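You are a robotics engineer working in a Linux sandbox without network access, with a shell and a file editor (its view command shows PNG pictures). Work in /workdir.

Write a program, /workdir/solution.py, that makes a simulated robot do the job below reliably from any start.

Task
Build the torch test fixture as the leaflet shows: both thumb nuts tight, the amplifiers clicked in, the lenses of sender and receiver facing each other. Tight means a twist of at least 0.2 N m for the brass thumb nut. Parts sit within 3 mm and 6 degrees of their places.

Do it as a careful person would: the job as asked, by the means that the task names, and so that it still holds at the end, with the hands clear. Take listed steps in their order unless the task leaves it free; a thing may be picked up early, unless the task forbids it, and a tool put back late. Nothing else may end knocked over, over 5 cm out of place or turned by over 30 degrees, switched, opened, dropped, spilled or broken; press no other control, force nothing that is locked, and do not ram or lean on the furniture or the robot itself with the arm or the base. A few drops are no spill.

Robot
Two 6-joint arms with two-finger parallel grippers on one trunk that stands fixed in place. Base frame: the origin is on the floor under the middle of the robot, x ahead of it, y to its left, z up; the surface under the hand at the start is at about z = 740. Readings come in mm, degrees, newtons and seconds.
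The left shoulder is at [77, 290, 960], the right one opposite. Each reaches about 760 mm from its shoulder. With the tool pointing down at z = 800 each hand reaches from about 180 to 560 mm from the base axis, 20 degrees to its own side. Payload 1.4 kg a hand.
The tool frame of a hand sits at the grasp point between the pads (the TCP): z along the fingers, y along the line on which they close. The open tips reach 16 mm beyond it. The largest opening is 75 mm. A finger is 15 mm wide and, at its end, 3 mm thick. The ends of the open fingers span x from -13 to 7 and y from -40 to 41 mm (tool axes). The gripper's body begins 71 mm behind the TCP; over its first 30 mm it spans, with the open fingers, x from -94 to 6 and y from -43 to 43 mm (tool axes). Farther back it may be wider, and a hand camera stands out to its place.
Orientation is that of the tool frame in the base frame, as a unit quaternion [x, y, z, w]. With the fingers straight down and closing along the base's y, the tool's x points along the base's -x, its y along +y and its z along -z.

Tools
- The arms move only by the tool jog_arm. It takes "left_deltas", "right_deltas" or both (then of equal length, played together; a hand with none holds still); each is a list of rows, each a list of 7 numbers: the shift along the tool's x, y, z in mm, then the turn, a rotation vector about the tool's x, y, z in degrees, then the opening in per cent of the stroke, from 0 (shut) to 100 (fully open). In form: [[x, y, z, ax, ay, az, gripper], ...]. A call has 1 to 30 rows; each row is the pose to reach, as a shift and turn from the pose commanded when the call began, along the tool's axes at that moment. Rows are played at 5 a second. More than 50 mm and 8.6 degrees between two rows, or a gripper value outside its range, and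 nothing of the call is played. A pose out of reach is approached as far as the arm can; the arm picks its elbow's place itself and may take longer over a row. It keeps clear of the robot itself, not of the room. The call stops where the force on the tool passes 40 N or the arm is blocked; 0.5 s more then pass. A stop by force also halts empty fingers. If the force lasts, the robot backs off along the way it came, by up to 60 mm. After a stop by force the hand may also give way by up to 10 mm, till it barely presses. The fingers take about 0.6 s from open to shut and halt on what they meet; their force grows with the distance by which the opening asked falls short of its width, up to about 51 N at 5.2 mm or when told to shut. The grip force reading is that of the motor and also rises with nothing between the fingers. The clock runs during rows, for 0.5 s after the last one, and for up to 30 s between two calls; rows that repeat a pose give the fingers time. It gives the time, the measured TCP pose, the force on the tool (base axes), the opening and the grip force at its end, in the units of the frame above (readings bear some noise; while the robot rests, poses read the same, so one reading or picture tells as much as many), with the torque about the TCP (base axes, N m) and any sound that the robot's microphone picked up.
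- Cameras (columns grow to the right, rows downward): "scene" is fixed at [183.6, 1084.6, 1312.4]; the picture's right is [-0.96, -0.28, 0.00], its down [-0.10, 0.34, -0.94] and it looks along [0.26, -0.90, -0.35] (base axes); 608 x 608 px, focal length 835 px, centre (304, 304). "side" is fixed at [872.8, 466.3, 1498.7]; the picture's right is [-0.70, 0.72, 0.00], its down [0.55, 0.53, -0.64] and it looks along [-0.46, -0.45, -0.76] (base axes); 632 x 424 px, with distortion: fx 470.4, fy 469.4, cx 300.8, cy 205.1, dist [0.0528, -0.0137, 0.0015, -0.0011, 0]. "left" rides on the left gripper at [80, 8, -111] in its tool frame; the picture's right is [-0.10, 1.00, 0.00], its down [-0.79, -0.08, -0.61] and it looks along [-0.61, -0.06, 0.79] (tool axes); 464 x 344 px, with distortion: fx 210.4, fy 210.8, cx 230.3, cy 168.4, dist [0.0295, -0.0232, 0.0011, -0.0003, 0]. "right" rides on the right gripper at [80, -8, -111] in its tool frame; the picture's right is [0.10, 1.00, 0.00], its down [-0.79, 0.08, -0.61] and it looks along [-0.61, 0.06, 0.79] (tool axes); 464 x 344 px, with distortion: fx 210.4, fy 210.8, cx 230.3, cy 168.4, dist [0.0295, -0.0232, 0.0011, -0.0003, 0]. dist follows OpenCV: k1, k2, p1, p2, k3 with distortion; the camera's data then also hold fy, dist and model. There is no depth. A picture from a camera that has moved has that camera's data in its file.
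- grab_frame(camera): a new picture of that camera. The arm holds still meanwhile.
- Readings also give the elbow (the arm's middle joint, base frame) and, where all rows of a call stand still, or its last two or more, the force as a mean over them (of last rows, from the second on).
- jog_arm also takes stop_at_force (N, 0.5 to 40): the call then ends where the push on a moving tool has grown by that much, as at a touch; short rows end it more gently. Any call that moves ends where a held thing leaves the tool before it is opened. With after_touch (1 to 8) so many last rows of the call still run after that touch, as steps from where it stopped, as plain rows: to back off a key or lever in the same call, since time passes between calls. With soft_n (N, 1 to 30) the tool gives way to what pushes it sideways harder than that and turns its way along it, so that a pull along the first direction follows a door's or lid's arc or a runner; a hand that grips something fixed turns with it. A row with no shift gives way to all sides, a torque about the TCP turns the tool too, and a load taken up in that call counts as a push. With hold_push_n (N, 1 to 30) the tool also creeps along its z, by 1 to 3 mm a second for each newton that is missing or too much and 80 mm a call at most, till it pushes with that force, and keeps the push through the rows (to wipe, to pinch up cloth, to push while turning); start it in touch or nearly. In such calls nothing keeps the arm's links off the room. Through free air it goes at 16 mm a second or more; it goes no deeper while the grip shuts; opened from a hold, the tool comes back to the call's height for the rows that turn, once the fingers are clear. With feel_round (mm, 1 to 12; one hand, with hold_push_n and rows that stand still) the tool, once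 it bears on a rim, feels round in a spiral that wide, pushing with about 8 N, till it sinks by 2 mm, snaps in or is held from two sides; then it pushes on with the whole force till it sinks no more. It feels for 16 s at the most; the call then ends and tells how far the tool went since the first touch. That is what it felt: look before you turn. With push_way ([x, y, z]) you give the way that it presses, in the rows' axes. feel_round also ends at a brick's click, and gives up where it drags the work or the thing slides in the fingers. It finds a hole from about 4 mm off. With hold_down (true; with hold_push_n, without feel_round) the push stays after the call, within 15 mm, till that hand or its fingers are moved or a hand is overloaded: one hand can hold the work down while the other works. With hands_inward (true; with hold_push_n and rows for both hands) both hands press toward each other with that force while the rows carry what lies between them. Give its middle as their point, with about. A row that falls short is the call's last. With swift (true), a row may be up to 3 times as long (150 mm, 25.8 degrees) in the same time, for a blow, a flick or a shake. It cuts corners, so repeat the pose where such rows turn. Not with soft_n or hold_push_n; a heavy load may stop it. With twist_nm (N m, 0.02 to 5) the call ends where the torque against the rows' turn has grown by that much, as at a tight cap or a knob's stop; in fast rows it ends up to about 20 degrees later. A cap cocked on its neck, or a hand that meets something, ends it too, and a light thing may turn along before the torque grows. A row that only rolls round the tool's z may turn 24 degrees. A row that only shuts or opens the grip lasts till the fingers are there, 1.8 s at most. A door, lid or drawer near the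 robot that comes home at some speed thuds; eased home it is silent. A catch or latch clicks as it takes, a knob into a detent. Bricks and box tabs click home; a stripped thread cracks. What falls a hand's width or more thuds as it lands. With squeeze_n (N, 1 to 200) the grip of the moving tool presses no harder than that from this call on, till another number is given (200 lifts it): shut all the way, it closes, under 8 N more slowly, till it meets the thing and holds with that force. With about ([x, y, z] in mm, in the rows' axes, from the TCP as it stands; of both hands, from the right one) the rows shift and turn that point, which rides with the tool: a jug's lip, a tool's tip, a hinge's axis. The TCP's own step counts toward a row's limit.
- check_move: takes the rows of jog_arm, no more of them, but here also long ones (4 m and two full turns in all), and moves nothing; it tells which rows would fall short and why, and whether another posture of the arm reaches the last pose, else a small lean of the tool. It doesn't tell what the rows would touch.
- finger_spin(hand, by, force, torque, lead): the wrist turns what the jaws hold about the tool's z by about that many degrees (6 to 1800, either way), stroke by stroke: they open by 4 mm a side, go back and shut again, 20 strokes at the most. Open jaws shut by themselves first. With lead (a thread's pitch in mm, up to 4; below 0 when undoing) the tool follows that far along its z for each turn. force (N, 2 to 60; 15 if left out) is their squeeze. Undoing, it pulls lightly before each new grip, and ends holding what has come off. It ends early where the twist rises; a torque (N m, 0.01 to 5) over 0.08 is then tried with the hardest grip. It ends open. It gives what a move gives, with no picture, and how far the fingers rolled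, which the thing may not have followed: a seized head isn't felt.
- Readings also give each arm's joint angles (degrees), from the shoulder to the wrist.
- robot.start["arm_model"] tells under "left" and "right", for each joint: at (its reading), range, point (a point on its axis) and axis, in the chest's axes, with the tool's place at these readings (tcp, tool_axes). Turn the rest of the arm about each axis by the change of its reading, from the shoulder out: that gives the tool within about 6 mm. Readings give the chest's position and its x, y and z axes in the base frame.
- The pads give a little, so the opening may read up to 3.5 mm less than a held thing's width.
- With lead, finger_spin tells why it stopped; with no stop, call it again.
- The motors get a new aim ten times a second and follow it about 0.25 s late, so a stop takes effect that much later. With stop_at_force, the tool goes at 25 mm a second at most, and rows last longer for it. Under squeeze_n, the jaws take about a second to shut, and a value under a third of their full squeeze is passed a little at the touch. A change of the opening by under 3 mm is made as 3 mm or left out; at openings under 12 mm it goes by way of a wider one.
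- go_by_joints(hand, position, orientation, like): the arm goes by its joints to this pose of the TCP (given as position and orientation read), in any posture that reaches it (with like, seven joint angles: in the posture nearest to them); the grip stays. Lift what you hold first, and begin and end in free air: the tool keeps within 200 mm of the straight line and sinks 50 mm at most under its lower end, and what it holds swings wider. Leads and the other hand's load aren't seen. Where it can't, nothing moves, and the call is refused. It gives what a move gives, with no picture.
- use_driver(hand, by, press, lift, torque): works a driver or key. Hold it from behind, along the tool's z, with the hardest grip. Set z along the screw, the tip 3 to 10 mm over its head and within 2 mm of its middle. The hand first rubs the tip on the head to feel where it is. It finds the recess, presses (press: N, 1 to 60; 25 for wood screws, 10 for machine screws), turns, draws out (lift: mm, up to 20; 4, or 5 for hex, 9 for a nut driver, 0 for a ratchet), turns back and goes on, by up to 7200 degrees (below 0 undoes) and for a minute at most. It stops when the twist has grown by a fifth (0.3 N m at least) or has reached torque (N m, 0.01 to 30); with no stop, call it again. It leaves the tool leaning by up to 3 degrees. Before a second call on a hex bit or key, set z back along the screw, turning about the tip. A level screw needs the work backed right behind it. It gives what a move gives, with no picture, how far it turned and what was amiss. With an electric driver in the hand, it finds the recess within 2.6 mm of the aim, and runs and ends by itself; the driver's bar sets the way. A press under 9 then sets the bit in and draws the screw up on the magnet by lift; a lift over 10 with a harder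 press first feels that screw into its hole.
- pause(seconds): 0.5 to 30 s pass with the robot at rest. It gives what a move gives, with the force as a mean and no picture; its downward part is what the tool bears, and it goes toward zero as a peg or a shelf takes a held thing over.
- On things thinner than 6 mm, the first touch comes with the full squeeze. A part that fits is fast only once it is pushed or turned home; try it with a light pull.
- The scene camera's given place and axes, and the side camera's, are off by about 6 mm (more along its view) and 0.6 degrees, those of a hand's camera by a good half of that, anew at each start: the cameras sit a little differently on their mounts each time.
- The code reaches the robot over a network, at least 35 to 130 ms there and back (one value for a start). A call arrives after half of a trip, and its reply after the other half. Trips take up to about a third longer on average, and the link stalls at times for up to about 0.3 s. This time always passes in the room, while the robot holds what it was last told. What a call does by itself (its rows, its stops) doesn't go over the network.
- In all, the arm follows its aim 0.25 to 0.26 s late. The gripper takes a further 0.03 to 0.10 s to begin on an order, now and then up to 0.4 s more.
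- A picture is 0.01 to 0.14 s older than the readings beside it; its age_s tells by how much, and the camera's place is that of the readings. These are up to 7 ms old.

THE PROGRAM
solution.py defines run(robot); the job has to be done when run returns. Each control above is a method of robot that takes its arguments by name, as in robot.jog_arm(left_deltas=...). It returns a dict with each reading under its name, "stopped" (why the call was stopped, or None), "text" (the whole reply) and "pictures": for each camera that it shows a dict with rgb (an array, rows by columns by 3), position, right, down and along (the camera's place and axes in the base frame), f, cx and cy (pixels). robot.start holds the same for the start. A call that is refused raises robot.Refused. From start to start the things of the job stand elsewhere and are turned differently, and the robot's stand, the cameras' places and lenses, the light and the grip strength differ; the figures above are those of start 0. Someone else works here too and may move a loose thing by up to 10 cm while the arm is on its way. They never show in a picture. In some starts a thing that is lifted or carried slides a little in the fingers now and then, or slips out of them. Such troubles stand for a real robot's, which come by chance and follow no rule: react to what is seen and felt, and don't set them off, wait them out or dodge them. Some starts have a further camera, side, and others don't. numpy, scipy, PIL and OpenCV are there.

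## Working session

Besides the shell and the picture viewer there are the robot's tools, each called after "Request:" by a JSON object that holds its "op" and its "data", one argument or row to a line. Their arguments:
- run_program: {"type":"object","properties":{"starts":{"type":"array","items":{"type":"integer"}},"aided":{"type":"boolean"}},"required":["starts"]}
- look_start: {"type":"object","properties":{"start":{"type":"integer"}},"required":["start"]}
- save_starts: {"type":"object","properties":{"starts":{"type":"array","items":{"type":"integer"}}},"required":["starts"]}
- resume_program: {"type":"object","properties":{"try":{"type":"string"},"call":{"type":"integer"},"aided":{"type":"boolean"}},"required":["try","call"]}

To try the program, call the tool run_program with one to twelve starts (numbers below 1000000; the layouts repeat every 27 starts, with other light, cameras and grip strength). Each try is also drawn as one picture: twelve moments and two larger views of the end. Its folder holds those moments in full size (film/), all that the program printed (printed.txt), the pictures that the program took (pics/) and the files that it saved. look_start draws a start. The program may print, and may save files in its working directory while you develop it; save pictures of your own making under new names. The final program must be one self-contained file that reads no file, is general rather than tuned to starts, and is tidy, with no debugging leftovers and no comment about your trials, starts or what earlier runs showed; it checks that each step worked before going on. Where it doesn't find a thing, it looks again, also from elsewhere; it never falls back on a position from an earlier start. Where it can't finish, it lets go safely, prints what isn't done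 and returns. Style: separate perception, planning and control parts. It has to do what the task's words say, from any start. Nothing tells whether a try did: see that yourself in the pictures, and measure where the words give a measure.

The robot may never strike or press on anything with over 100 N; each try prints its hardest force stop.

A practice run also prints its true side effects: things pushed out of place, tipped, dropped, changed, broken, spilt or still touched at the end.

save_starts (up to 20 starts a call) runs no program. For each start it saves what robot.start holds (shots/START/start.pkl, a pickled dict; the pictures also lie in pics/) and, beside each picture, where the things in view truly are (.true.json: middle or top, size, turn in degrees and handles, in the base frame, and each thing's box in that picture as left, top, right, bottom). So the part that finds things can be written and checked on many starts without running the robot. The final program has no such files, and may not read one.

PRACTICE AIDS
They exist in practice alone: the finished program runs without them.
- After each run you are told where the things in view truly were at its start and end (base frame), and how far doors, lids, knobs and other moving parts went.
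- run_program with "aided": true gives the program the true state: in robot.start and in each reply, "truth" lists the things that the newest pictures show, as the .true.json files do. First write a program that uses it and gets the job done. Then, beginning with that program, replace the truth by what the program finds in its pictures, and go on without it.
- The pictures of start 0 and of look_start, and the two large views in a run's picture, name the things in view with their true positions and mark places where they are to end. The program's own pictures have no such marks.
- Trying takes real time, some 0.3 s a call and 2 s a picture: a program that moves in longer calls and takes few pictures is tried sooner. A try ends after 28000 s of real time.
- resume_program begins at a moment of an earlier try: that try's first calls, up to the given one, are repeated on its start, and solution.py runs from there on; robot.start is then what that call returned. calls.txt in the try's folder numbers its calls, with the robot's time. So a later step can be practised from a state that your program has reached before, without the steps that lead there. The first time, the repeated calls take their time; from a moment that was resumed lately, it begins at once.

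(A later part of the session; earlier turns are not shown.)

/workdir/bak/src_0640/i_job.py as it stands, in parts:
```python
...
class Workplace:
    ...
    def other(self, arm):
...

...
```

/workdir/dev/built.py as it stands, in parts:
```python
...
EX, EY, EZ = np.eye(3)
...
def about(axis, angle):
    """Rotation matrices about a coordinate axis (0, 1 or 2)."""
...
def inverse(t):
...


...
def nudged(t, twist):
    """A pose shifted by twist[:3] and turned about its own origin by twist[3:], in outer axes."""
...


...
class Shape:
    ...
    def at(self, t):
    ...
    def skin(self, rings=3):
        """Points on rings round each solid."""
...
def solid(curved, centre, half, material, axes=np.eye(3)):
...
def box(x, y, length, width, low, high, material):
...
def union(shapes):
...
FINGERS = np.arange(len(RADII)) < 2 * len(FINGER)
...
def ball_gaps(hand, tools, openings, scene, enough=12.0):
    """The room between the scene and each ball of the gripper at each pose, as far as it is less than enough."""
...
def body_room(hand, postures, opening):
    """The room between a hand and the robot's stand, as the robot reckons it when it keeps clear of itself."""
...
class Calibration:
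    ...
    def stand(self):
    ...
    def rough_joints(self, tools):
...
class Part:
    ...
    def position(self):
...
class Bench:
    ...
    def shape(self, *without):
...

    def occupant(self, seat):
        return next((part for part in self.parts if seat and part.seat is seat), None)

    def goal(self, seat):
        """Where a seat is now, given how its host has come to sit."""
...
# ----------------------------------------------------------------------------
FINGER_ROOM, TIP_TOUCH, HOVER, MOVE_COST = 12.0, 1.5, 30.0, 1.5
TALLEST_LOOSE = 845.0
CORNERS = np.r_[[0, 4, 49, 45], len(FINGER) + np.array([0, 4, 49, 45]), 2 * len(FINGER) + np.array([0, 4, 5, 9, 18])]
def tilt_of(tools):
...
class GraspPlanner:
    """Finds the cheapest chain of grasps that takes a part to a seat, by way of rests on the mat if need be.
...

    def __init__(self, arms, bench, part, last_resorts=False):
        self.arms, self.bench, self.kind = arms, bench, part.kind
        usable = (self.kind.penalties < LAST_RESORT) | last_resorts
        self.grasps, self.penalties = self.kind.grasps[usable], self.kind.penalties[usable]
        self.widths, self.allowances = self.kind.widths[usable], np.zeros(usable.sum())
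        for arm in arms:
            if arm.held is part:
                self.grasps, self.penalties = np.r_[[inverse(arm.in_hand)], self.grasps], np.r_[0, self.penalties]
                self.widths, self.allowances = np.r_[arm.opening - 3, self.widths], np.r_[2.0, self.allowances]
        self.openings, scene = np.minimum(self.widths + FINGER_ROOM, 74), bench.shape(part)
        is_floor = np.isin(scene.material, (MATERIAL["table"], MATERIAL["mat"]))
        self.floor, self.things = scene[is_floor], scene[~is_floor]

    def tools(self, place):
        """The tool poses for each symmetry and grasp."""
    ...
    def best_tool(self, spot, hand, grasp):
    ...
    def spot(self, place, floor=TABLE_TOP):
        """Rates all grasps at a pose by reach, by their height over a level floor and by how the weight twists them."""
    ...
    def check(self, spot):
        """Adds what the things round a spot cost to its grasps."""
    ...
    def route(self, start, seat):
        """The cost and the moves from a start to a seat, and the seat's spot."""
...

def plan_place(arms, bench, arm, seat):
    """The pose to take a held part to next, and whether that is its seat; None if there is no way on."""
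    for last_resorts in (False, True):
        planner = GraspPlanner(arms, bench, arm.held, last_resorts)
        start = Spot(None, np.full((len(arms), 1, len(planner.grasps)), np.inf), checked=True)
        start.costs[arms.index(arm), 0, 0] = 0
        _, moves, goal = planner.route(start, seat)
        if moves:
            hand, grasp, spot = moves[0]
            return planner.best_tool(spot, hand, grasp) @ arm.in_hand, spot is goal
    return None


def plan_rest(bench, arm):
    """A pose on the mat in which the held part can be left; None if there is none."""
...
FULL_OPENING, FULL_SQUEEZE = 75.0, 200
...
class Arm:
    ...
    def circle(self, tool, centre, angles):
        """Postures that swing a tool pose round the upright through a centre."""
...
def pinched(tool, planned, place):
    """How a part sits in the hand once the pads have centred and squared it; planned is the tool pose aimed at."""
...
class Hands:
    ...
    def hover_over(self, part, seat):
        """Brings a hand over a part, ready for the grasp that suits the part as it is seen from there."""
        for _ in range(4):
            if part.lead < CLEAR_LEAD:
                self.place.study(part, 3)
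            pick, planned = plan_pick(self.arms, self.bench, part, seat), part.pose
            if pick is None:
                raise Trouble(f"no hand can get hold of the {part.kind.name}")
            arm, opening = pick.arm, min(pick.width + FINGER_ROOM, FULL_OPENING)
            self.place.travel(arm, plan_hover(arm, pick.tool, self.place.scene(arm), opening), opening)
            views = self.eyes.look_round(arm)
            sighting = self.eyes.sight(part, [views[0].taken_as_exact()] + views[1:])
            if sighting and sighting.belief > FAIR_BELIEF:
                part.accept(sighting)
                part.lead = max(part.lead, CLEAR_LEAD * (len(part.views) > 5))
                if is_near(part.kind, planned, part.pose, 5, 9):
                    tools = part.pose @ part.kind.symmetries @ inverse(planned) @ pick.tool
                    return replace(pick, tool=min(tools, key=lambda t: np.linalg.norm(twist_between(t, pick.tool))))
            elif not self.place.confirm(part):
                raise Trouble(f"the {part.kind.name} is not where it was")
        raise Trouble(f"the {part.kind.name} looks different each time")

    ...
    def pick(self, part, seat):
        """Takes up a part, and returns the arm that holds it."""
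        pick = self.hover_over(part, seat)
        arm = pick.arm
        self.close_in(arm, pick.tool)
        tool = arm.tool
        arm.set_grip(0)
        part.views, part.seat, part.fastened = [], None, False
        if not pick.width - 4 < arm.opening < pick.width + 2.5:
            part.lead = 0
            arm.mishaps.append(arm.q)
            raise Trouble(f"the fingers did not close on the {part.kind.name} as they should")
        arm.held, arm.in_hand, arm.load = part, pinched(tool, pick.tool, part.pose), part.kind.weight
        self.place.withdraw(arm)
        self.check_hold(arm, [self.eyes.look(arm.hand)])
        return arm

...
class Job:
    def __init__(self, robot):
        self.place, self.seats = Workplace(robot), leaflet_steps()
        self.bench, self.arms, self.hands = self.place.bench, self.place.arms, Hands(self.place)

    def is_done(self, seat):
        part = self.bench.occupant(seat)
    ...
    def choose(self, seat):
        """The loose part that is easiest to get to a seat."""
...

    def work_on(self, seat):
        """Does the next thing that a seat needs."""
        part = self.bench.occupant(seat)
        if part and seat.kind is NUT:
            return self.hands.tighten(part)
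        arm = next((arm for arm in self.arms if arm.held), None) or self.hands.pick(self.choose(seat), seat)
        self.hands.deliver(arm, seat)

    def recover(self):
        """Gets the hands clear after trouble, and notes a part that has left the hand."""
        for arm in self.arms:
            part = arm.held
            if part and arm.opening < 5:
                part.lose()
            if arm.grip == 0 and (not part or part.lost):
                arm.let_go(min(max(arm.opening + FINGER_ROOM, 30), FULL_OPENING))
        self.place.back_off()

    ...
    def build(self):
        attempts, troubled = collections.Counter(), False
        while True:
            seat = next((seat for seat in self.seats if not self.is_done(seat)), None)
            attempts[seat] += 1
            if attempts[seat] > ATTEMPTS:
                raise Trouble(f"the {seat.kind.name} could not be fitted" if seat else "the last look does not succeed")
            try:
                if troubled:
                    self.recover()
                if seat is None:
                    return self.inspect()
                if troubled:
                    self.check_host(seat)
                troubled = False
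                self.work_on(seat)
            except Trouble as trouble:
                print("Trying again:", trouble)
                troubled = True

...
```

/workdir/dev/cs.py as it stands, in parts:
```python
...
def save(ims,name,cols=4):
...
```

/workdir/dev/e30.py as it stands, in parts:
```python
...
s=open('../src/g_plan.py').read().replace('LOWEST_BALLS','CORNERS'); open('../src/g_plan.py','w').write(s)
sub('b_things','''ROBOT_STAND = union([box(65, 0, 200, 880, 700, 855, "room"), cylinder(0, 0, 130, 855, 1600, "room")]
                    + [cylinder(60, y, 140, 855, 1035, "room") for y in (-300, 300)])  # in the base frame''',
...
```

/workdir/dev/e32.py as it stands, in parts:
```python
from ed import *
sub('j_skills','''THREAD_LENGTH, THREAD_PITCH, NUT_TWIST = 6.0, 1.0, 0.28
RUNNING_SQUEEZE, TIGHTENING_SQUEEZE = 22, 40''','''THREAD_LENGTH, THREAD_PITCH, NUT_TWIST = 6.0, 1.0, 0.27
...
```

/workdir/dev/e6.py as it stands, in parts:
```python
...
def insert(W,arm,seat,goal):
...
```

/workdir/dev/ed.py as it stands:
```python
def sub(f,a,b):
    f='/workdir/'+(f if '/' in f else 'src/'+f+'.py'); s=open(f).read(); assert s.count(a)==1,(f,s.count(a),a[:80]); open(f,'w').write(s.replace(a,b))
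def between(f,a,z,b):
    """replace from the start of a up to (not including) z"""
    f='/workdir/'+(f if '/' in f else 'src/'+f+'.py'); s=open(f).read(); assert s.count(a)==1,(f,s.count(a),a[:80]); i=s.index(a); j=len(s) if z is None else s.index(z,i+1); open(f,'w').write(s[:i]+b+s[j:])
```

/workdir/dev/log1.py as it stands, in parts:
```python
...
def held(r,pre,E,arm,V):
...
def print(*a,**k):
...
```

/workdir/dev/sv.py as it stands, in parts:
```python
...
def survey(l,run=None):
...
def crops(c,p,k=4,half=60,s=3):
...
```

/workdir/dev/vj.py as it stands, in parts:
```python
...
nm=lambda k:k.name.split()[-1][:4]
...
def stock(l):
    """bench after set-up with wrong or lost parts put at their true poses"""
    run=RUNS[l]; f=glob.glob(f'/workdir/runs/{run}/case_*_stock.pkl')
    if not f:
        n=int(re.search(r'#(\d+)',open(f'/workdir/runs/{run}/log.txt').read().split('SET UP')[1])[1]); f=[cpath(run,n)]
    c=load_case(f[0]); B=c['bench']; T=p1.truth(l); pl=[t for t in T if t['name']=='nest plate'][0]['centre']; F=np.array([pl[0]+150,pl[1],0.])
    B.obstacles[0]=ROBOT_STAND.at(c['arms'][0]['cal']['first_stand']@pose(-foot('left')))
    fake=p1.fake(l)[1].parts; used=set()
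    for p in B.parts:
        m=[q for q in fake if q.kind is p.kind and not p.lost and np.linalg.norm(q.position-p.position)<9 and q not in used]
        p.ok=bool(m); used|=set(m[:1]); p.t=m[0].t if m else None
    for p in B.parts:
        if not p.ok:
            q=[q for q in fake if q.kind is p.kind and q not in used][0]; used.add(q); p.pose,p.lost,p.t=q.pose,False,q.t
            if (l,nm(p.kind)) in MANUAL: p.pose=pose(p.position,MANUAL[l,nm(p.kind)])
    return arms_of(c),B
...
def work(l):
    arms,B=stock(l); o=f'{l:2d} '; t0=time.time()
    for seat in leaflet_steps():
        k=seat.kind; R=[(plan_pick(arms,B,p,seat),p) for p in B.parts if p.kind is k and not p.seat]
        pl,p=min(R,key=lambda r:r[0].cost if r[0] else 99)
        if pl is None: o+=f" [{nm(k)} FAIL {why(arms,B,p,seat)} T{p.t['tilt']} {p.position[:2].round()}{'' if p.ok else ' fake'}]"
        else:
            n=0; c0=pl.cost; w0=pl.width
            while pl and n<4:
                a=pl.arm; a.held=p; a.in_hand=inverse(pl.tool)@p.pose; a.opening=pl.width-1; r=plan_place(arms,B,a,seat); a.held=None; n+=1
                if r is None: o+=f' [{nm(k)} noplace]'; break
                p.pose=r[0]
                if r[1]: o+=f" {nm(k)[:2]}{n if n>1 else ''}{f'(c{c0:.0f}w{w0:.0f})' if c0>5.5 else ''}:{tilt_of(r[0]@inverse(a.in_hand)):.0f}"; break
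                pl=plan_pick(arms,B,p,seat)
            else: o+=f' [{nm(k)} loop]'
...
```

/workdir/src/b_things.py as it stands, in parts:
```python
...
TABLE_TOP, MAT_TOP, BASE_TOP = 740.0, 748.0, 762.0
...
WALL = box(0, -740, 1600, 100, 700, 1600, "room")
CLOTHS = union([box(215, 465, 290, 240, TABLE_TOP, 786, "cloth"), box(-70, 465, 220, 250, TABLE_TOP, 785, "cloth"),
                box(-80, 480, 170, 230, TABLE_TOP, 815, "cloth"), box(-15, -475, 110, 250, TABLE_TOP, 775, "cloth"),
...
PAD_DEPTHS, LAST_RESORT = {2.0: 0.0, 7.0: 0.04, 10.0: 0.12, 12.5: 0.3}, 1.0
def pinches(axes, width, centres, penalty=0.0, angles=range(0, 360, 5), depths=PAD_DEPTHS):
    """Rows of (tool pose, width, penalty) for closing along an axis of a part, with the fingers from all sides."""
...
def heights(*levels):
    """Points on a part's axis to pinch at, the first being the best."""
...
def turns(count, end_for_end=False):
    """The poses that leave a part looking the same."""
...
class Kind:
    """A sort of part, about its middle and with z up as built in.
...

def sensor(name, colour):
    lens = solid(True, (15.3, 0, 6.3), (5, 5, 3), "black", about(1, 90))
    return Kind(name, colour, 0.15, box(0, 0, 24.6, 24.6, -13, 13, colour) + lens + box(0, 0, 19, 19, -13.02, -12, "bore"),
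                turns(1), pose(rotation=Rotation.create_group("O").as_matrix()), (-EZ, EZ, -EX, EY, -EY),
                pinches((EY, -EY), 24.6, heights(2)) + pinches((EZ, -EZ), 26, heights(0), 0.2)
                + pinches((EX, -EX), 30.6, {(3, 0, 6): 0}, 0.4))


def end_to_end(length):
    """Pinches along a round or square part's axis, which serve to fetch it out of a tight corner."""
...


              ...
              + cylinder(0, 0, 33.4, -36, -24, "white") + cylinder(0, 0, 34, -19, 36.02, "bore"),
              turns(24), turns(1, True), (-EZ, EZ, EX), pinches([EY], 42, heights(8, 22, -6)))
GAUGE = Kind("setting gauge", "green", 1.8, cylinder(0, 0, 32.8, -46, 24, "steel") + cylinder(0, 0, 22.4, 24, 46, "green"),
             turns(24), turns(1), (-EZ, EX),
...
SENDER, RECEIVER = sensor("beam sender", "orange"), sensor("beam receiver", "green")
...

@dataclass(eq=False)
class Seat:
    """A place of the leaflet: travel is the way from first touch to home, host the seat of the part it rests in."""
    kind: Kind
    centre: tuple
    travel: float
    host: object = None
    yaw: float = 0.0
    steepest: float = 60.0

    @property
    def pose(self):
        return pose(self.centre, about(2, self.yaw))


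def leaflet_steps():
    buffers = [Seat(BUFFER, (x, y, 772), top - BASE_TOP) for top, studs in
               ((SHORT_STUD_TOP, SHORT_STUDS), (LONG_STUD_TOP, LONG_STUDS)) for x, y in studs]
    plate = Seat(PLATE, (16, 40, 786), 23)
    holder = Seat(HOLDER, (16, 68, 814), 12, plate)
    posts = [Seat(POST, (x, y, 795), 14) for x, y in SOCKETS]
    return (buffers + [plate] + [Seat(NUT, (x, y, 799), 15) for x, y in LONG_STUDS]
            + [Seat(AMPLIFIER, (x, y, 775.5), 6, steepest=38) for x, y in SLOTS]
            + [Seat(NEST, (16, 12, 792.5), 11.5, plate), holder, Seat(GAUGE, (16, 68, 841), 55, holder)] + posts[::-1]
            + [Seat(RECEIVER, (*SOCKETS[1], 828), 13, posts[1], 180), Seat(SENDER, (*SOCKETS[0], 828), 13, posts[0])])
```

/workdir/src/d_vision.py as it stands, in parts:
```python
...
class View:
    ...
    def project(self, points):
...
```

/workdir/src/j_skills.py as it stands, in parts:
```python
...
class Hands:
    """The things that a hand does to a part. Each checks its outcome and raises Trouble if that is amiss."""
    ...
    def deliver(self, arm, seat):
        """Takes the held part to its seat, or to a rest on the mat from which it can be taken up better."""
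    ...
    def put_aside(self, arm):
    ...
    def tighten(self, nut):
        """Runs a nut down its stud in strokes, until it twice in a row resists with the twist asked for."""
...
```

```bash
cd /workdir && export OMP_NUM_THREADS=1 && cd dev && python3 - <<'E'
from sv import *
ims=[]
for l,p in ((13,(53,-340,750)),(18,(-24,-357,756)),(23,(-3,-365,762)),(26,(54,346,760))):
    c=survey(l); ims+=crops(c,p,3,half=80,s=2)
    print(l,[(t['name'],(np.array(t['centre'])-c['F']).round(),t['tilt'],t['yaw']) for t in c['truth'] if np.linalg.norm((np.array(t['centre'])-c['F']-p)[:2])<40])
save(ims,'t7.png',3)
E
```

```text
13 [('acrylic post', array([  52., -328.,  749.]), 90, 88.0)]
18 [('setting gauge', array([ -26., -356.,  760.]), 86, -178.0)]
23 [('setting gauge', array([  -3., -365.,  762.]), 82, 37.0)]
26 [('barrel holder', array([ 52., 345., 761.]), 90, 172.0)]
```

View /workdir/v/t7.png

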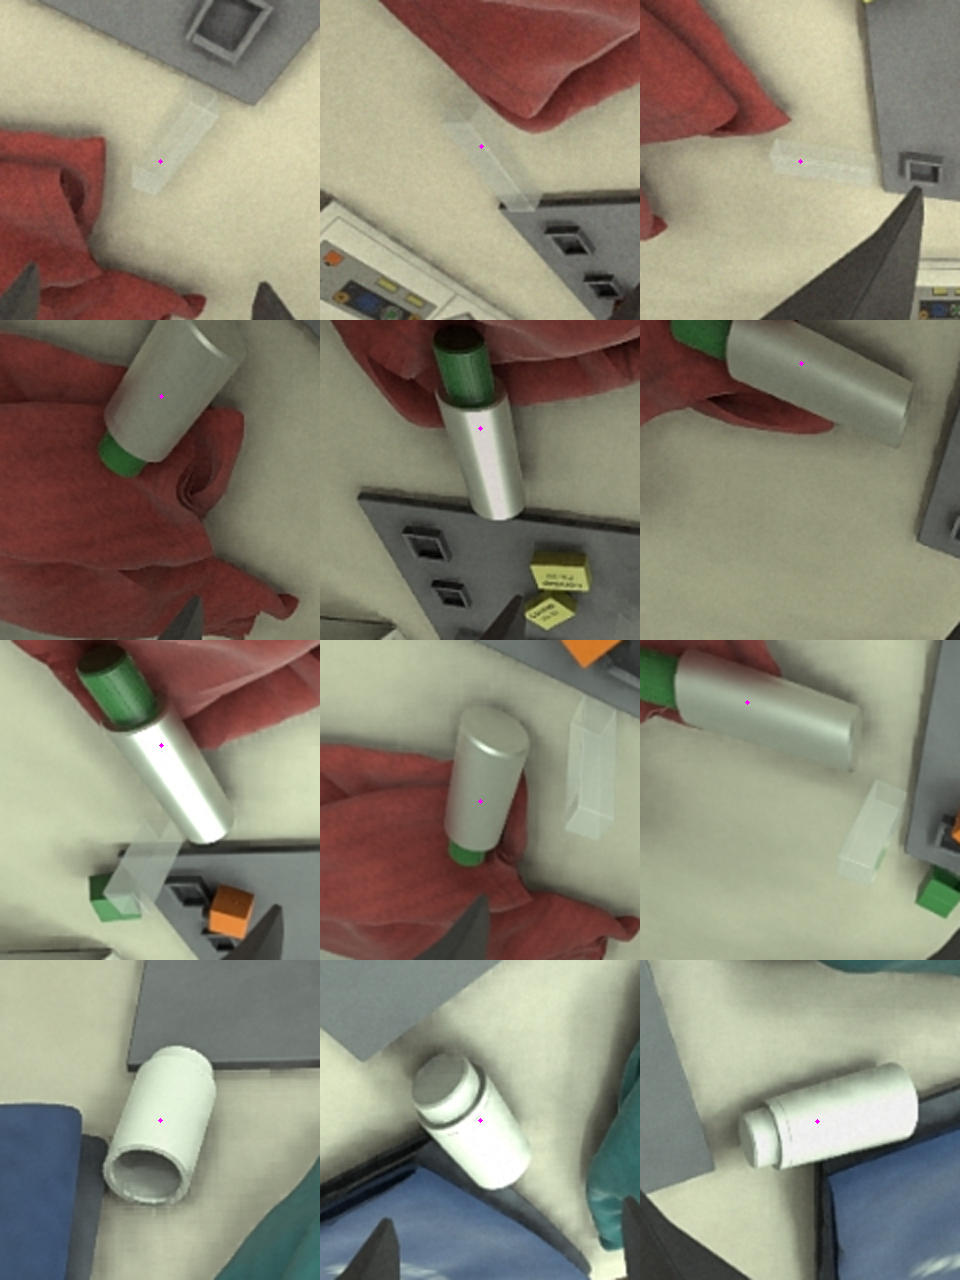

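```bash
cd /workdir && export OMP_NUM_THREADS=1 && python3 - <<'E'
import sys; sys.path.insert(0,'dev')
from ed import *
between('b_things','CLOTHS = ','ROBOT_STAND','''CLOTHS = union([box(x, y, length, width, TABLE_TOP, top, "cloth") for x, y, length, width, top in (
    (230, 465, 300, 240, 752), (240, 480, 260, 220, 786), (-75, 465, 220, 250, 750), (-85, 485, 170, 230, 810),
    (-15, -475, 110, 250, 746), (-15, -505, 350, 210, 760), (-15, -520, 350, 190, 815))])
''')
sub('b_things','''(-EZ, EZ, EX), pinches([EY], 42, heights(8, 22, -6)))''','''(-EZ, EZ, EX), pinches([EY], 42, heights(8, 22, -6))
              + pinches([EY], 42, heights(-16, 30), LAST_RESORT) + pinches([EY], 33.4, heights(-32), LAST_RESORT))''')
sub('g_plan','''part, last_resorts=False):''','''part, last_resorts=False, wider=0.0):''')
sub('g_plan','''np.minimum(self.widths + FINGER_ROOM, 74), bench.shape(part)''','''np.minimum(self.widths + FINGER_ROOM + wider, 74), bench.shape(part)''')
between('g_plan','@dataclass\nclass Pick:','def plan_place','''@dataclass
class Pick:
    """The first grasp of a part on the way to its seat, and the cost of the whole way.

    A grasp may be askew by an angle about the upright: the part then turns as the fingers close on it."""
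    cost: float
    arm: object
    tool: np.ndarray
    width: float
    opening: float
    skew: float


def plan_pick(arms, bench, part, seat):
    """The best pick of a part for a seat; None if there is none. Rougher grasps are tried where all others are hard."""
    best = None
    for last_resorts, skew in ((False, 0), (True, 0), (True, 13), (True, -13), (True, 26), (True, -26)):
        planner = GraspPlanner(arms, bench, part, last_resorts, 0.4 * abs(skew))
        start = planner.spot(nudged(part.pose, np.r_[np.zeros(5), skew]))
        planner.check(start)
        if not np.isfinite(start.costs.min()):
            continue
        cost, moves, _ = planner.route(start, seat)
        cost += abs(skew) / 20
        if moves and (best is None or cost < best.cost):
            hand, grasp, _ = moves[0]
            best = Pick(cost, arms[hand], planner.best_tool(start, hand, grasp), planner.widths[grasp],
                        planner.openings[grasp], skew)
        if best and start.costs.min() < HARD_GRASP:
            break
    return best


''')
sub('g_plan',"FINGER_ROOM, TIP_TOUCH, HOVER, MOVE_COST = 12.0, 1.5, 30.0, 1.5\n","FINGER_ROOM, TIP_TOUCH, HOVER = 12.0, 1.5, 30.0\nMOVE_COST, HARD_GRASP = 1.5, 1.6\n")
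sub('j_skills','arm, opening = pick.arm, min(pick.width + FINGER_ROOM, FULL_OPENING)','arm, opening = pick.arm, pick.opening')
sub('j_skills','''        arm.held, arm.in_hand, arm.load = part, pinched(tool, pick.tool, part.pose), part.kind.weight
''','''        squared = nudged(part.pose, np.r_[np.zeros(5), pick.skew])
        arm.held, arm.in_hand, arm.load = part, pinched(tool, pick.tool, squared), part.kind.weight
''')
sub('dev/vj.py','a.in_hand=inverse(pl.tool)@p.pose;','a.in_hand=inverse(pl.tool)@nudged(p.pose,np.r_[np.zeros(5),pl.skew]);')
sub('dev/vj.py','n=0; c0=pl.cost; w0=pl.width','n=0; c0=pl.cost; w0=pl.width; o+=f" SKEW{pl.skew}"*bool(pl.skew)')
E
time python3 dev/vj.py 12 13 18 20 24 26 11 7
```

```text
12  bu:30 bu:25 bu:15 bu:35 pl:25 nu:20/150 nu2(c6w26):45/90 am3(c7w40):15 am3(c8w40):5 ne:25 ho2(c8w33):50 ga:30 po:35 po:35 re:35 se:15 t=22
13  bu:30 bu:30 bu:35 bu2(c6w16):50 pl:40 nu:25/135 nu:30/105 am3(c8w40):20 am2(c7w40):30 ne:35 ho:35 ga:40 po:25 SKEW13 po:60 re:30 se:20 t=18
18  bu:25 bu:20 bu:15 bu2(c6w16):30 pl:40 nu:15/165 nu:30/105 am3(c8w40):15 am3(c8w40):0 ne:25 ho:30 ga2(c7w33):50 po:40 po:30 re2:40 se:30 t=19
20  bu:5 bu:0 bu:0 bu2(c6w16):50 pl:0 nu:0/195 nu2(c6w26):50/195 am3(c7w40):0 am3(c7w40):0 ne:0 ho:5 ga:15 po:20 po:10 re2:20 SKEW-13 se2(c8w26):50 t=42
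24  bu:0 bu:5 bu:15 bu:5 pl:0 nu:0/195 nu2(c6w26):50/195 am3(c8w40):0 am3(c9w27):0 ne:0 ho:0 ga:20 po:5 po:0 re:5 [send FAIL reach T67 [-224.  -80.]] t=61
26  bu:35 bu:30 bu:25 bu:40 pl:30 nu:25/120 nu:40/75 am2(c6w40):20 am3(c8w40):20 ne:30 ho2(c7w33):50 ga:50 po:45 po:55 re3(c9w26):55 se2(c6w25):35 t=28
11  bu:0 bu:5 bu:0 bu:15 pl:0 nu:0/195 nu:10/180 am3(c7w40):0 am3(c7w40):0 ne:25 ho:5 ga:30 po:15 po:5 re:30 se2(c6w31):5 t=23
 7  bu:0 bu:25 bu:20 bu:45 pl:20 nu:20/150 nu:5/195 am:40 am3(c7w40):15 ne:15 ho:30 ga:30 po:10 po:0 re2:50 se:0 t=18
real	1m56.684s
user	3m45.824s
sys	0m3.083s
```

```bash
cd /workdir && export OMP_NUM_THREADS=1 && cd dev && cat > t1.py <<'E'
from vj import *
arms,B=stock(24); p=[p for p in B.parts if p.kind is SENDER][0]; seat=leaflet_steps()[-1]
print(p.ok,p.t,p.pose.round(2)); print([a.calibration.stand[:3,3].round() for a in arms])
for skew in (0,13,-13,26,-26,40,-40):
    P=GraspPlanner(arms,B,p,True,0.4*abs(skew)); s=P.spot(nudged(p.pose,np.r_[np.zeros(5),skew])); n=np.isfinite(s.costs).sum((1,2)); 
    o=''
    for h,a in enumerate(arms):
        sy,g=np.nonzero(np.isfinite(s.costs[h])); tools=P.tools(s.pose)[sy,g]; op=P.openings[g]
        if len(g):
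            fl=(ball_gaps(a.hand,tools,op,P.floor)-np.where(FINGERS,-1.5,4)).min(1); th=(ball_gaps(a.hand,tools,op,P.things,16.)-np.where(FINGERS,.5,4)).min(1); own=body_room(a.hand,a.calibration.rough_joints(tools),op)-6
            k=np.argmax(np.minimum(np.minimum(fl,th),own)); o+=f' {a.hand} floor {fl[k]:.1f} th {th[k]:.1f} own {own[k]:.1f} tilt {tilt_of(tools[k]):.0f} w {P.widths[g[k]]} q {a.calibration.rough_joints(tools[k]).round()}'
    P.check(s); print(skew,n,np.isfinite(s.costs).sum((1,2)),o)
c=survey(24); save(crops(c,p.position,4,80,2),'t7.png',4)
E
python3 t1.py
```

```text
True {'name': 'beam sender', 'centre': [185.0, -18.0, 753.0], 'size': [25.0, 32.0, 26.0], 'yaw': 61.0, 'tilt': 67, 'foot_top_z': [734.0, 773.0], 'box': [289, 148, 307, 167]} [[  -0.3   -0.5   -0.8 -223.7]
 [   0.2   -0.9    0.5  -80.2]
 [  -0.9    0.     0.3  757.6]
 [   0.     0.     0.     1. ]]
[array([-341.,  236.,  959.]), array([-347., -360.,  959.])]
0 [135 193] [0 0]  left floor 8.0 th -0.6 own 1.8 tilt 25 w 24.6 q [-59.  57.  78.  65.  15. -28.] right floor 8.0 th -0.5 own 3.3 tilt 20 w 24.6 q [ 47.  33. 122.  29. -22.  77.]
13 [147 197] [4 4]  left floor 8.0 th 1.3 own 1.3 tilt 15 w 24.6 q [-59.  46.  96.  47.  13. -42.] right floor 8.0 th 1.3 own 5.0 tilt 15 w 24.6 q [ 51.  35. 117.  34. -16.  68.]
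-13 [152 181] [0 0]  left floor 6.9 th -4.2 own -2.7 tilt 30 w 24.6 q [-62.  66.  64.  77.  13. -17.] right floor 6.9 th -4.2 own 1.2 tilt 30 w 24.6 q [ 41.  34. 129.  21. -32.  84.]
26 [160 173] [16 16]  left floor 8.0 th 6.5 own 7.4 tilt 15 w 24.6 q [-57.  42. 102.  42.  15. -53.] right floor 8.0 th 6.5 own 10.7 tilt 15 w 24.6 q [ 52.  37. 111.  40. -14.  56.]
-26 [150 152] [0 0]  left floor 1.8 th -3.5 own -3.9 tilt 23 w 26.0 q [-56.  47.  95.  56.  13. -91.] right floor 1.8 th -3.5 own 0.5 tilt 23 w 26.0 q [ 51.  38. 112.  35. -24.  15.]
40 [178 148] [4 5]  left floor 8.0 th 3.0 own 3.3 tilt 15 w 24.6 q [-56.  39. 109.  35.  16. -66.] right floor 8.0 th 3.0 own 7.7 tilt 15 w 24.6 q [ 54.  41. 106.  44. -12.  44.]
-40 [146 119] [0 0]  left floor 1.7 th -1.1 own -0.9 tilt 23 w 26.0 q [-58.  51.  88.  61.   9. -80.] right floor 1.7 th -1.1 own 3.6 tilt 23 w 26.0 q [ 49.  34. 120.  26. -25.  28.]
```

View /workdir/v/t7.png

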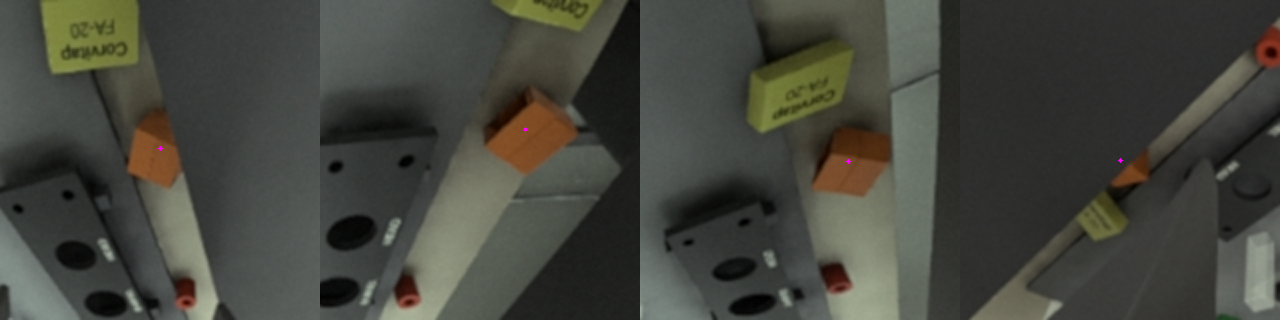

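```bash
cd /workdir && export OMP_NUM_THREADS=1 && python3 - <<'E'
import sys; sys.path.insert(0,'dev')
from ed import *
between('b_things','def sensor(','def end_to_end','''def sensor(name, colour):
    lens, on_lens = solid(True, (15.3, 0, 6.3), (5, 5, 3), "black", about(1, 90)), (0.93, 0, -0.36)
    shape = box(0, 0, 24.6, 24.6, -13, 13, colour) + lens + box(0, 0, 19, 19, -13.02, -12, "bore")
    return Kind(name, colour, 0.15, shape, turns(1), pose(rotation=Rotation.create_group("O").as_matrix()),
                (-EZ, EZ, -EX, EY, -EY, on_lens), pinches((EY, -EY), 24.6, heights(2))
                + pinches((EZ, -EZ), 26, heights(0), 0.2) + pinches((EX, -EX), 30.6, {(3, 0, 6): 0}, 0.4))


''')
sub('g_plan','''def plan_place(''','''def grasp_cost(arms, bench, part, without=None, filled=()):
    """How hard the easiest grasp of a part would be without some other part, or with some seats filled."""
    bench = copy.copy(bench)
    bench.parts = [other for other in bench.parts if other is not without]
    bench.obstacles = bench.obstacles + [seat.kind.shape.at(bench.goal(seat)) for seat in filled]
    planner = GraspPlanner(arms, bench, part)
    spot = planner.spot(part.pose)
    planner.check(spot)
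    return spot.costs.min()


def plan_early_picks(arms, bench, seats):
    """The parts that are to be brought out first, since the growing fixture would hem them in."""
    kinds = [seat.kind for seat in seats]
    return [part for part in bench.loose() if grasp_cost(arms, bench, part, filled=seats[:kinds.index(part.kind)])
            > max(HARD_GRASP, grasp_cost(arms, bench, part) + 0.6)]


def plan_clearing(arms, bench, part):
    """A loose neighbour that is better moved before a part is taken up; None if there is none."""
    cost = grasp_cost(arms, bench, part)
    near = [other for other in bench.loose() if 0 < np.linalg.norm(other.position - part.position) < 130]
    costs = [grasp_cost(arms, bench, part, other) + grasp_cost(arms, bench, other) for other in near if cost > HARD_GRASP]
    return near[np.argmin(costs)] if costs and min(costs) < cost - 0.3 else None


def plan_place(''')
sub('f_eyes','''    def occupant(self, seat):''','''    def loose(self):
        return [part for part in self.parts if not part.lost and not part.seat]

    def occupant(self, seat):''')
sub('k_job','''Hands(self.place)
''','''Hands(self.place)
        self.early_picks = []
''')
between('k_job','    def work_on(','    def recover','''    def move_aside(self, part):
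        seat = next(seat for seat in self.seats if seat.kind is part.kind and not self.bench.occupant(seat))
        self.hands.put_aside(self.hands.pick(part, seat))

    def work_on(self, seat):
        """Does the next thing that a seat needs."""
        arm = next((arm for arm in self.arms if arm.held), None)
        if arm:
            return self.hands.deliver(arm, seat) if arm.held.kind is seat.kind else self.hands.put_aside(arm)
        if self.early_picks:
            return self.move_aside(self.early_picks.pop())
        if self.bench.occupant(seat):
            return self.hands.tighten(self.bench.occupant(seat))
        part = self.choose(seat)
        neighbour = plan_clearing(self.arms, self.bench, part)
        return self.move_aside(neighbour) if neighbour else self.hands.deliver(self.hands.pick(part, seat), seat)

''')
sub('k_job','''        attempts, troubled = collections.Counter(), False
''','''        attempts, troubled = collections.Counter(), False
        self.early_picks = plan_early_picks(self.arms, self.bench, self.seats)
''')
sub('dev/vj.py','''    for seat in leaflet_steps():
        k=seat.kind; R=''','''    def aside(p):
        pl=plan_pick(arms,B,p,[s for s in leaflet_steps() if s.kind is p.kind][0]); a=pl.arm
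        a.held=p; a.in_hand=inverse(pl.tool)@nudged(p.pose,np.r_[np.zeros(5),pl.skew]); a.opening=pl.width-1; r=plan_rest(B,a); a.held=None
        if r is None: return 'NOREST'
        p.pose=r; return ''
    for p in plan_early_picks(arms,B,leaflet_steps()): o+=f' EARLY-{nm(p.kind)}{p.position[:2].round()}'+aside(p)
    for seat in leaflet_steps():
        k=seat.kind; R=''')
sub('dev/vj.py','''        if pl is None: o+=f" [{nm(k)} FAIL''','''        nb=plan_clearing(arms,B,p)
        if nb: o+=f' CLEAR-{nm(nb.kind)}'+aside(nb); pl=plan_pick(arms,B,p,seat)
        g=grasp_cost(arms,B,p); o+=f' g{g:.1f}'*int(g>1.6)
        if pl is None: o+=f" [{nm(k)} FAIL''')
E
grep -n "fastened" src/j_skills.py | head -20; time python3 dev/vj.py
```

```text
75:        part.views, part.seat, part.fastened = [], None, False
207:            arm.held.fastened = "snap" in arm.heard or "click" in arm.heard
208:            if arm.held.fastened:
210:        return arm.held.fastened
216:            height = THREAD_LENGTH * (part.kind is NUT and not part.fastened)
228:                part.seat, part.fastened = None, False
237:        while not nut.fastened:
252:                nut.fastened, turned, stalled = stalled and stalls, turned + angle, stalls
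253:                if nut.fastened:
 0  bu:20 bu:30 bu:25 bu:30 pl:30 nu:25/135 nu:60/75 am2:20 am3(c8w40):20 ne:30 ho:30 ga:40 po:25 po:55 re3(c8w26):25 se2(c7w31):60 t=29
 1  EARLY-nut[ 90. 123.] bu:25 bu:35 bu:30 bu2:25 pl:30 nu:30/105 nu:25/120 am:45 am3(c8w40):25 ne:30 ho:40 ga:35 po2:25 po:45 re:25 se:15 t=19
 2  bu:0 bu:20 bu:5 bu:5 pl:10 nu:20/195 nu2(c6w26):50/195 am2:0 ginf am3(c10w27):10 ne:5 ho2(c6w42):50 ga:20 po:5 po:0 re:15 se:0 t=38
 3  bu:15 bu:20 bu:0 bu:35 pl:30 nu:15/195 nu:35/150 am2(c6w40):15 am3(c7w40):5 ne:25 ho:25 ga:25 po:15 po:15 re:15 se:5 t=21
 4  bu:0 bu:45 bu2(c6w16):40 bu2(c6w16):50 pl:0 nu:0/195 nu:5/195 am2:0 am3(c7w40):0 ne:0 ho:0 ga:20 po:15 po:10 re:25 se2:35 t=51
 5  bu:0 bu:0 bu:0 bu:5 pl:0 nu:25/195 nu2(c7w26):60/195 am3(c7w40):0 am3(c7w40):0 ne:0 ho:5 ga:25 po:5 po:0 re:5 se:10 t=39
 6  bu:0 bu:0 bu:5 bu2(c6w16):50 pl:0 nu:0/195 nu2(c6w26):50/195 am2(c6w40):0 am3(c7w40):0 ne:10 ho:0 ga2(c6w33):45 po:10 po2:50 re:25 se3(c6w25):0 t=58
 7  bu:0 bu:25 bu:20 bu:45 pl:20 nu:20/150 nu:5/195 am:40 am3(c7w40):15 ne:15 ho:30 ga:30 po:10 po:0 re2:50 se:0 t=25
 8  bu:20 bu:15 bu:10 bu:30 pl:20 nu:10/195 nu:25/120 am3(c7w40):10 am3(c7w40):0 ne:30 ho:20 ga2(c7w33):45 po:20 ginf SKEW13 po2(c7w66):50 re:20 se2(c6w31):60 t=35
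 9  bu:20 bu:10 bu:5 bu2(c6w16):50 pl:15 nu:5/195 nu3(c10w26):60/120 am:35 am3(c7w40):0 ne:20 ho:15 ga:40 po:25 po:15 re2:25 se:15 t=36
10  bu:30 bu:30 bu:20 bu2(c6w16):30 pl:35 nu:25/135 nu:45/105 am3(c8w40):20 am3(c8w40):20 ne:35 ho:35 ga:40 po:25 po:15 re:30 se:10 t=21
11  bu:0 bu:5 bu:0 bu:15 pl:0 nu:0/195 nu:10/180 am3(c7w40):0 am3(c7w40):0 ne:25 ho:5 ga:30 po:15 po:5 re:30 se2(c6w31):5 t=29
12  EARLY-post[94. 71.] bu:30 bu:25 bu:15 bu:35 pl:25 nu:20/150 nu2(c6w26):60/90 am3(c7w40):15 am3(c8w40):5 ne:25 ginf ho2(c8w33):50 ga:30 po:35 po:35 re:35 se:15 t=27
13  bu:30 bu:30 bu:35 bu2(c6w16):50 pl:40 nu:25/135 nu:30/105 am3(c8w40):20 am2(c7w40):30 ne:35 ho:35 ga:40 po:25 ginf SKEW13 po:60 re:30 se:20 t=23
14  bu:15 bu:10 bu:5 bu:20 pl:5 nu:5/195 nu:20/135 am2(c6w40):0 am3(c7w40):0 ne:15 ho2(c6w42):50 ga:25 po:30 po:60 re:30 se:15 t=21
15  bu:25 bu:15 bu:10 bu:30 pl:25 nu:10/195 nu:30/120 am2(c6w40):15 am3(c7w40):0 ne:30 ho2(c6w42):50 ga:60 po:20 po:5 re:20 se2:50 t=27
16  bu:25 bu:30 bu:20 bu:45 pl:35 nu:25/135 nu:45/105 am:45 am3(c8w40):20 ne:35 ho:35 ga:40 po:30 po:15 re:30 se:15 t=17
17  bu:25 bu:25 bu:20 bu2(c6w16):45 pl:35 nu:25/135 nu2(c7w26):60/105 am3(c8w40):20 ginf am3(c11w27):20 ne:30 ho:30 ga:40 po:25 po:15 re2(c6w31):25 se2:35 t=39
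18  bu:25 bu:20 bu:15 bu2(c6w16):30 pl:40 nu:15/165 nu:30/105 am3(c8w40):15 am3(c8w40):0 ne:25 ho:30 ga2(c7w33):50 po:40 po:30 re2:40 se:30 t=22
19  bu:20 bu:35 bu:25 bu:45 pl:45 nu:30/120 nu:50/120 am2(c6w40):15 am3(c9w40):20 ne:25 ho:40 ga:35 po:30 po:45 re:25 se2:35 t=20
20  bu:5 bu:0 bu:0 bu2(c6w16):50 pl:0 nu:0/195 nu2(c6w26):50/195 am3(c7w40):0 am3(c7w40):0 ne:0 ho:5 ga:15 po:20 po:10 re2:20 se2:35 t=38
21  bu:15 bu:10 bu:5 bu2(c6w16):40 pl:5 nu:5/195 nu:20/135 am2:0 am2(c7w40):10 ne:5 ho:15 ga:15 po:30 po:20 re:35 se2:50 t=26
22  bu:15 bu:50 bu:50 bu2(c7w16):50 pl:5 nu:5/195 nu:20/150 am3(c7w40):0 am3(c8w40):0 ne:15 ho:10 ga:30 po:10 po:10 re:10 se:0 t=36
23  bu:25 bu:30 bu:25 bu:50 pl:35 nu:25/105 nu:45/105 am3(c8w40):20 am3(c9w40):20 ne:35 ho:55 ga2(c6w33):55 po:30 po:15 re3(c8w26):30 se:20 t=21
24  bu:0 bu:5 bu:15 bu:5 pl:0 nu:0/195 nu2(c6w26):50/195 am3(c8w40):0 ginf am3(c9w27):0 ne:0 ho:0 ga:20 po:5 po:0 re:5 se2:35 t=36
25  bu:10 bu:10 bu:5 bu2(c7w16):50 pl:15 nu:5/195 nu:20/195 am2(c6w40):5 am2(c6w40):0 ne:15 ho:15 ga:25 po:10 po:10 re:5 se:60 t=29
26  bu:35 bu:30 bu:25 bu:40 pl:30 nu:25/120 nu:40/75 am2(c6w40):20 am3(c8w40):20 ne:30 ginf ho2(c7w33):50 ga:50 po:45 g1.9 po:55 re3(c9w26):45 se2(c6w25):40 t=27
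real	6m57.477s
user	13m7.779s
sys	0m17.542s
```

```bash
cd /workdir && export OMP_NUM_THREADS=1 && cat src/d_vision.py | head -150 && cd dev && python3 - <<'E'
from sv import *
c=survey(19); ims=[]
for v in c['views']:
    if v.camera=='side':
        im=v.raw.copy(); L=c['bench'].obstacles[-1]; print(L.centre,L.half,v.eye)
        for p in L.skin(): cv2.circle(im,tuple(v.project(p).astype(int).tolist()),1,(255,0,255),-1)
        cv2.circle(im,tuple(v.project(np.array([208,111,749.])).astype(int).tolist()),3,(255,0,0),1)
        ims.append(cv2.resize(im,None,fx=1.6,fy=1.6))
save(ims,'t7.png',1)
E
```

```text
# ----------------------------------------------------------------------------
# Perception: pictures and the edges of known solids in them
# ----------------------------------------------------------------------------
SWELL, CREASE_CONTRAST = 0.35, np.array([0, 0, 0, 0.58])


class View:
    """A picture with its lens and the camera's pose (x right, y down, z along)."""

    def __init__(self, picture, balance=np.ones(3)):
        self.raw = np.asarray(picture["rgb"])[..., :3]
        self.height, self.width = self.raw.shape[:2]
        self.focal = np.array([picture["f"], picture.get("fy", picture["f"])], float)
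        self.middle = np.array([picture["cx"], picture["cy"]], float)
        self.lens = np.array(picture.get("dist", np.zeros(5)), float)
        self.given = pose(picture["position"], Rotation.from_matrix(
            np.stack([picture["right"], picture["down"], picture["along"]], 1)).as_matrix())
        self.pose, self.doubt, self.located = self.given, doubt_of(0.01, 0.01), False
        self.camera, self.posture = None, None
        self.free = np.ones((self.height, self.width), np.uint8)
        self.set_balance(balance)

    def set_balance(self, balance):
        self.balance = balance.astype(np.float32)
        self.light = cv2.GaussianBlur((self.raw * self.balance / 128) ** 2.2, (0, 0), 0.5)

    def image(self, blur):
        return cv2.GaussianBlur(self.raw * self.balance, (0, 0), blur)

    def taken_as_exact(self):
        exact = copy.copy(self)
        exact.doubt = doubt_of(0.005, 0.002)
        return exact

    @property
    def eye(self):
        return self.pose[:3, 3]

    def depth(self, points):
        return (points - self.eye) @ self.pose[:3, 2]

    def project(self, points):
        local = (np.asarray(points, float) - self.eye) @ self.pose[:3, :3]
        depth = np.maximum(local[..., 2], 1e-3)
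        x, y = np.clip(local[..., 0] / depth, -9, 9), np.clip(local[..., 1] / depth, -9, 9)
        k1, k2, p1, p2, k3 = self.lens
        r2 = np.minimum(x * x + y * y, 2.2)
        radial = 1 + r2 * (k1 + r2 * (k2 + r2 * k3))
        bent = np.stack([x * radial + 2 * p1 * x * y + p2 * (r2 + 2 * x * x),
                         y * radial + 2 * p2 * x * y + p1 * (r2 + 2 * y * y)], -1)
        return bent * self.focal + self.middle

    def rays(self, pixels):
        matrix = np.array([[self.focal[0], 0, self.middle[0]], [0, self.focal[1], self.middle[1]], [0, 0, 1]])
        flat = cv2.undistortPoints(np.asarray(pixels, float).reshape(-1, 1, 2), matrix, self.lens)[:, 0]
        return unit(np.c_[flat, np.ones(len(flat))]) @ self.pose[:3, :3].T

    def on_level(self, pixels, height):
        rays = self.rays(pixels)
        return self.eye + rays * ((height - self.eye[2]) / np.minimum(rays[:, 2], -1e-3))[:, None]

    def shows(self, pixels, border=2):
        """Whether pixels lie in the picture and clear of the camera's own gripper."""
        u, v = np.round(pixels[..., 0]).astype(int), np.round(pixels[..., 1]).astype(int)
        inside = (u >= border) & (v >= border) & (u < self.width - border) & (v < self.height - border)
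        return inside & (self.free[np.clip(v, 0, self.height - 1), np.clip(u, 0, self.width - 1)] > 0)

    @staticmethod
    def sample(pixels, image):
        flat = pixels.reshape(-1, 2).astype(np.float32)
        padded = np.zeros((len(flat) // 1024 + 1, 1024, 2), np.float32)
        padded.reshape(-1, 2)[:len(flat)] = flat
        values = cv2.remap(image, padded, None, cv2.INTER_LINEAR, borderMode=cv2.BORDER_REPLICATE)
        return values.reshape((-1,) + image.shape[2:])[:len(flat)].reshape(pixels.shape[:-1] + image.shape[2:])


@dataclass
class Edges:
    """Points on a shape's outline, with the colour step that each should show in the picture."""
    points: np.ndarray
    across: np.ndarray
    contrast: np.ndarray
    found: np.ndarray = None
    weight: np.ndarray = None

    def __len__(self):
        return len(self.points)

    def moved(self, t):
        return replace(self, points=apply(t, self.points), across=self.across @ t[:3, :3].T)


def visible_edges(view, shape, others=None, spacing=3.0, creases=False):
    """The edges of shape that the view shows, given the other solids round it."""
    scene = shape if others is None else shape + others
    points, tangents, owner = shape.outline(view.eye, spacing / view.focal[0], creases)
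    keep = view.shows(view.project(points)) & (view.depth(points) > 30)
    points, tangents, owner = points[keep], tangents[keep], owner[keep]
    rays, distance = unit(points - view.eye), np.linalg.norm(points - view.eye, axis=1)
    side = unit(np.cross(rays, tangents))
    step = side * 0.35 / view.focal[0]
    depth, index = scene.cast(view.eye, unit(np.r_[rays - step, rays + step]))
    depth, index = depth.reshape(2, -1), index.reshape(2, -1)
    slack = 1.0 + distance * 0.01
    own = (index == owner) & (np.abs(depth - distance) < 4 * slack)
    flip = own[1] & ~own[0]
    side[flip] *= -1
    beyond_index, beyond_depth = np.where(flip, index[0], index[1]), np.where(flip, depth[0], depth[1])
    inner = shape.material[owner]
    outer = np.where(beyond_index >= 0, scene.material[beyond_index], MATERIAL["room"])
    keep = (own[0] != own[1]) & (beyond_depth > distance - slack) & (CONTRAST[inner, outer].any(1))
    contrast = np.where(keep[:, None], CONTRAST[inner, outer], CREASE_CONTRAST)
    keep |= creases & own[0] & own[1] & (shape.half[owner, 2] > 1)
    return Edges(points[keep], side[keep], contrast[keep])


def edge_normals(view, edges):
    """The edges' pixels, their outward normals there, and the pixel shift along these per mm in space."""
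    pixels = view.project(edges.points)
    local = view.project(edges.points[:, None] + np.eye(3) * 0.1) - pixels[:, None]
    tangent = np.einsum("nij,ni->nj", local, np.cross(edges.across, unit(edges.points - view.eye)))
    normal = unit(tangent[:, ::-1] * [1, -1])
    normal *= np.sign(np.einsum("nij,ni,nj->n", local, edges.across, normal))[:, None]
    return pixels, normal, np.einsum("nij,nj->ni", local, normal) * 10


def edge_profiles(view, edges, pixels, normal, reach):
    """How strongly the expected colour step shows at each half pixel along the normals; 1 is a clear edge."""
    offsets = np.arange(-reach - 1, reach + 1.01, 0.5)
    line = pixels[:, None] + normal[:, None] * offsets[:, None]
    sideways = (normal[:, ::-1] * [1, -1])[:, None]
    colours = sum(view.sample(line + s * sideways, view.light) for s in (-1, 0, 1)) / 3
    step = colours[:, :-3] - colours[:, 3:]
    slope = np.where(edges.contrast[:, 3:] > 0, np.linalg.norm(step, axis=2) * edges.contrast[:, 3:],
                     np.einsum("nkc,nc->nk", step, edges.contrast[:, :3]))
    level = colours.mean((1, 2))[:, None] + 0.1
    clear = view.shows(line, 0)
    return (offsets[:-3] + offsets[3:]) / 2, slope / level / 0.26 * (clear[:, :-3] & clear[:, 3:])


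def peaks_of(slope):
    inner = slope[:, 1:-1]
    return inner * ((inner >= slope[:, :-2]) & (inner > slope[:, 2:]) & (np.minimum(slope[:, :-2], slope[:, 2:]) > 0))


def match_edges(view, edges, reach):
    """Look for each edge within reach pixels of where it should be."""
    pixels, normal, _ = edge_normals(view, edges)
    offsets, slope = edge_profiles(view, edges, pixels, normal, reach)
    strength = peaks_of(slope)
[[242.1 -89.8 866.5]] [[  6. 220. 150.]] [-270.1 -168.  1745.8]
```

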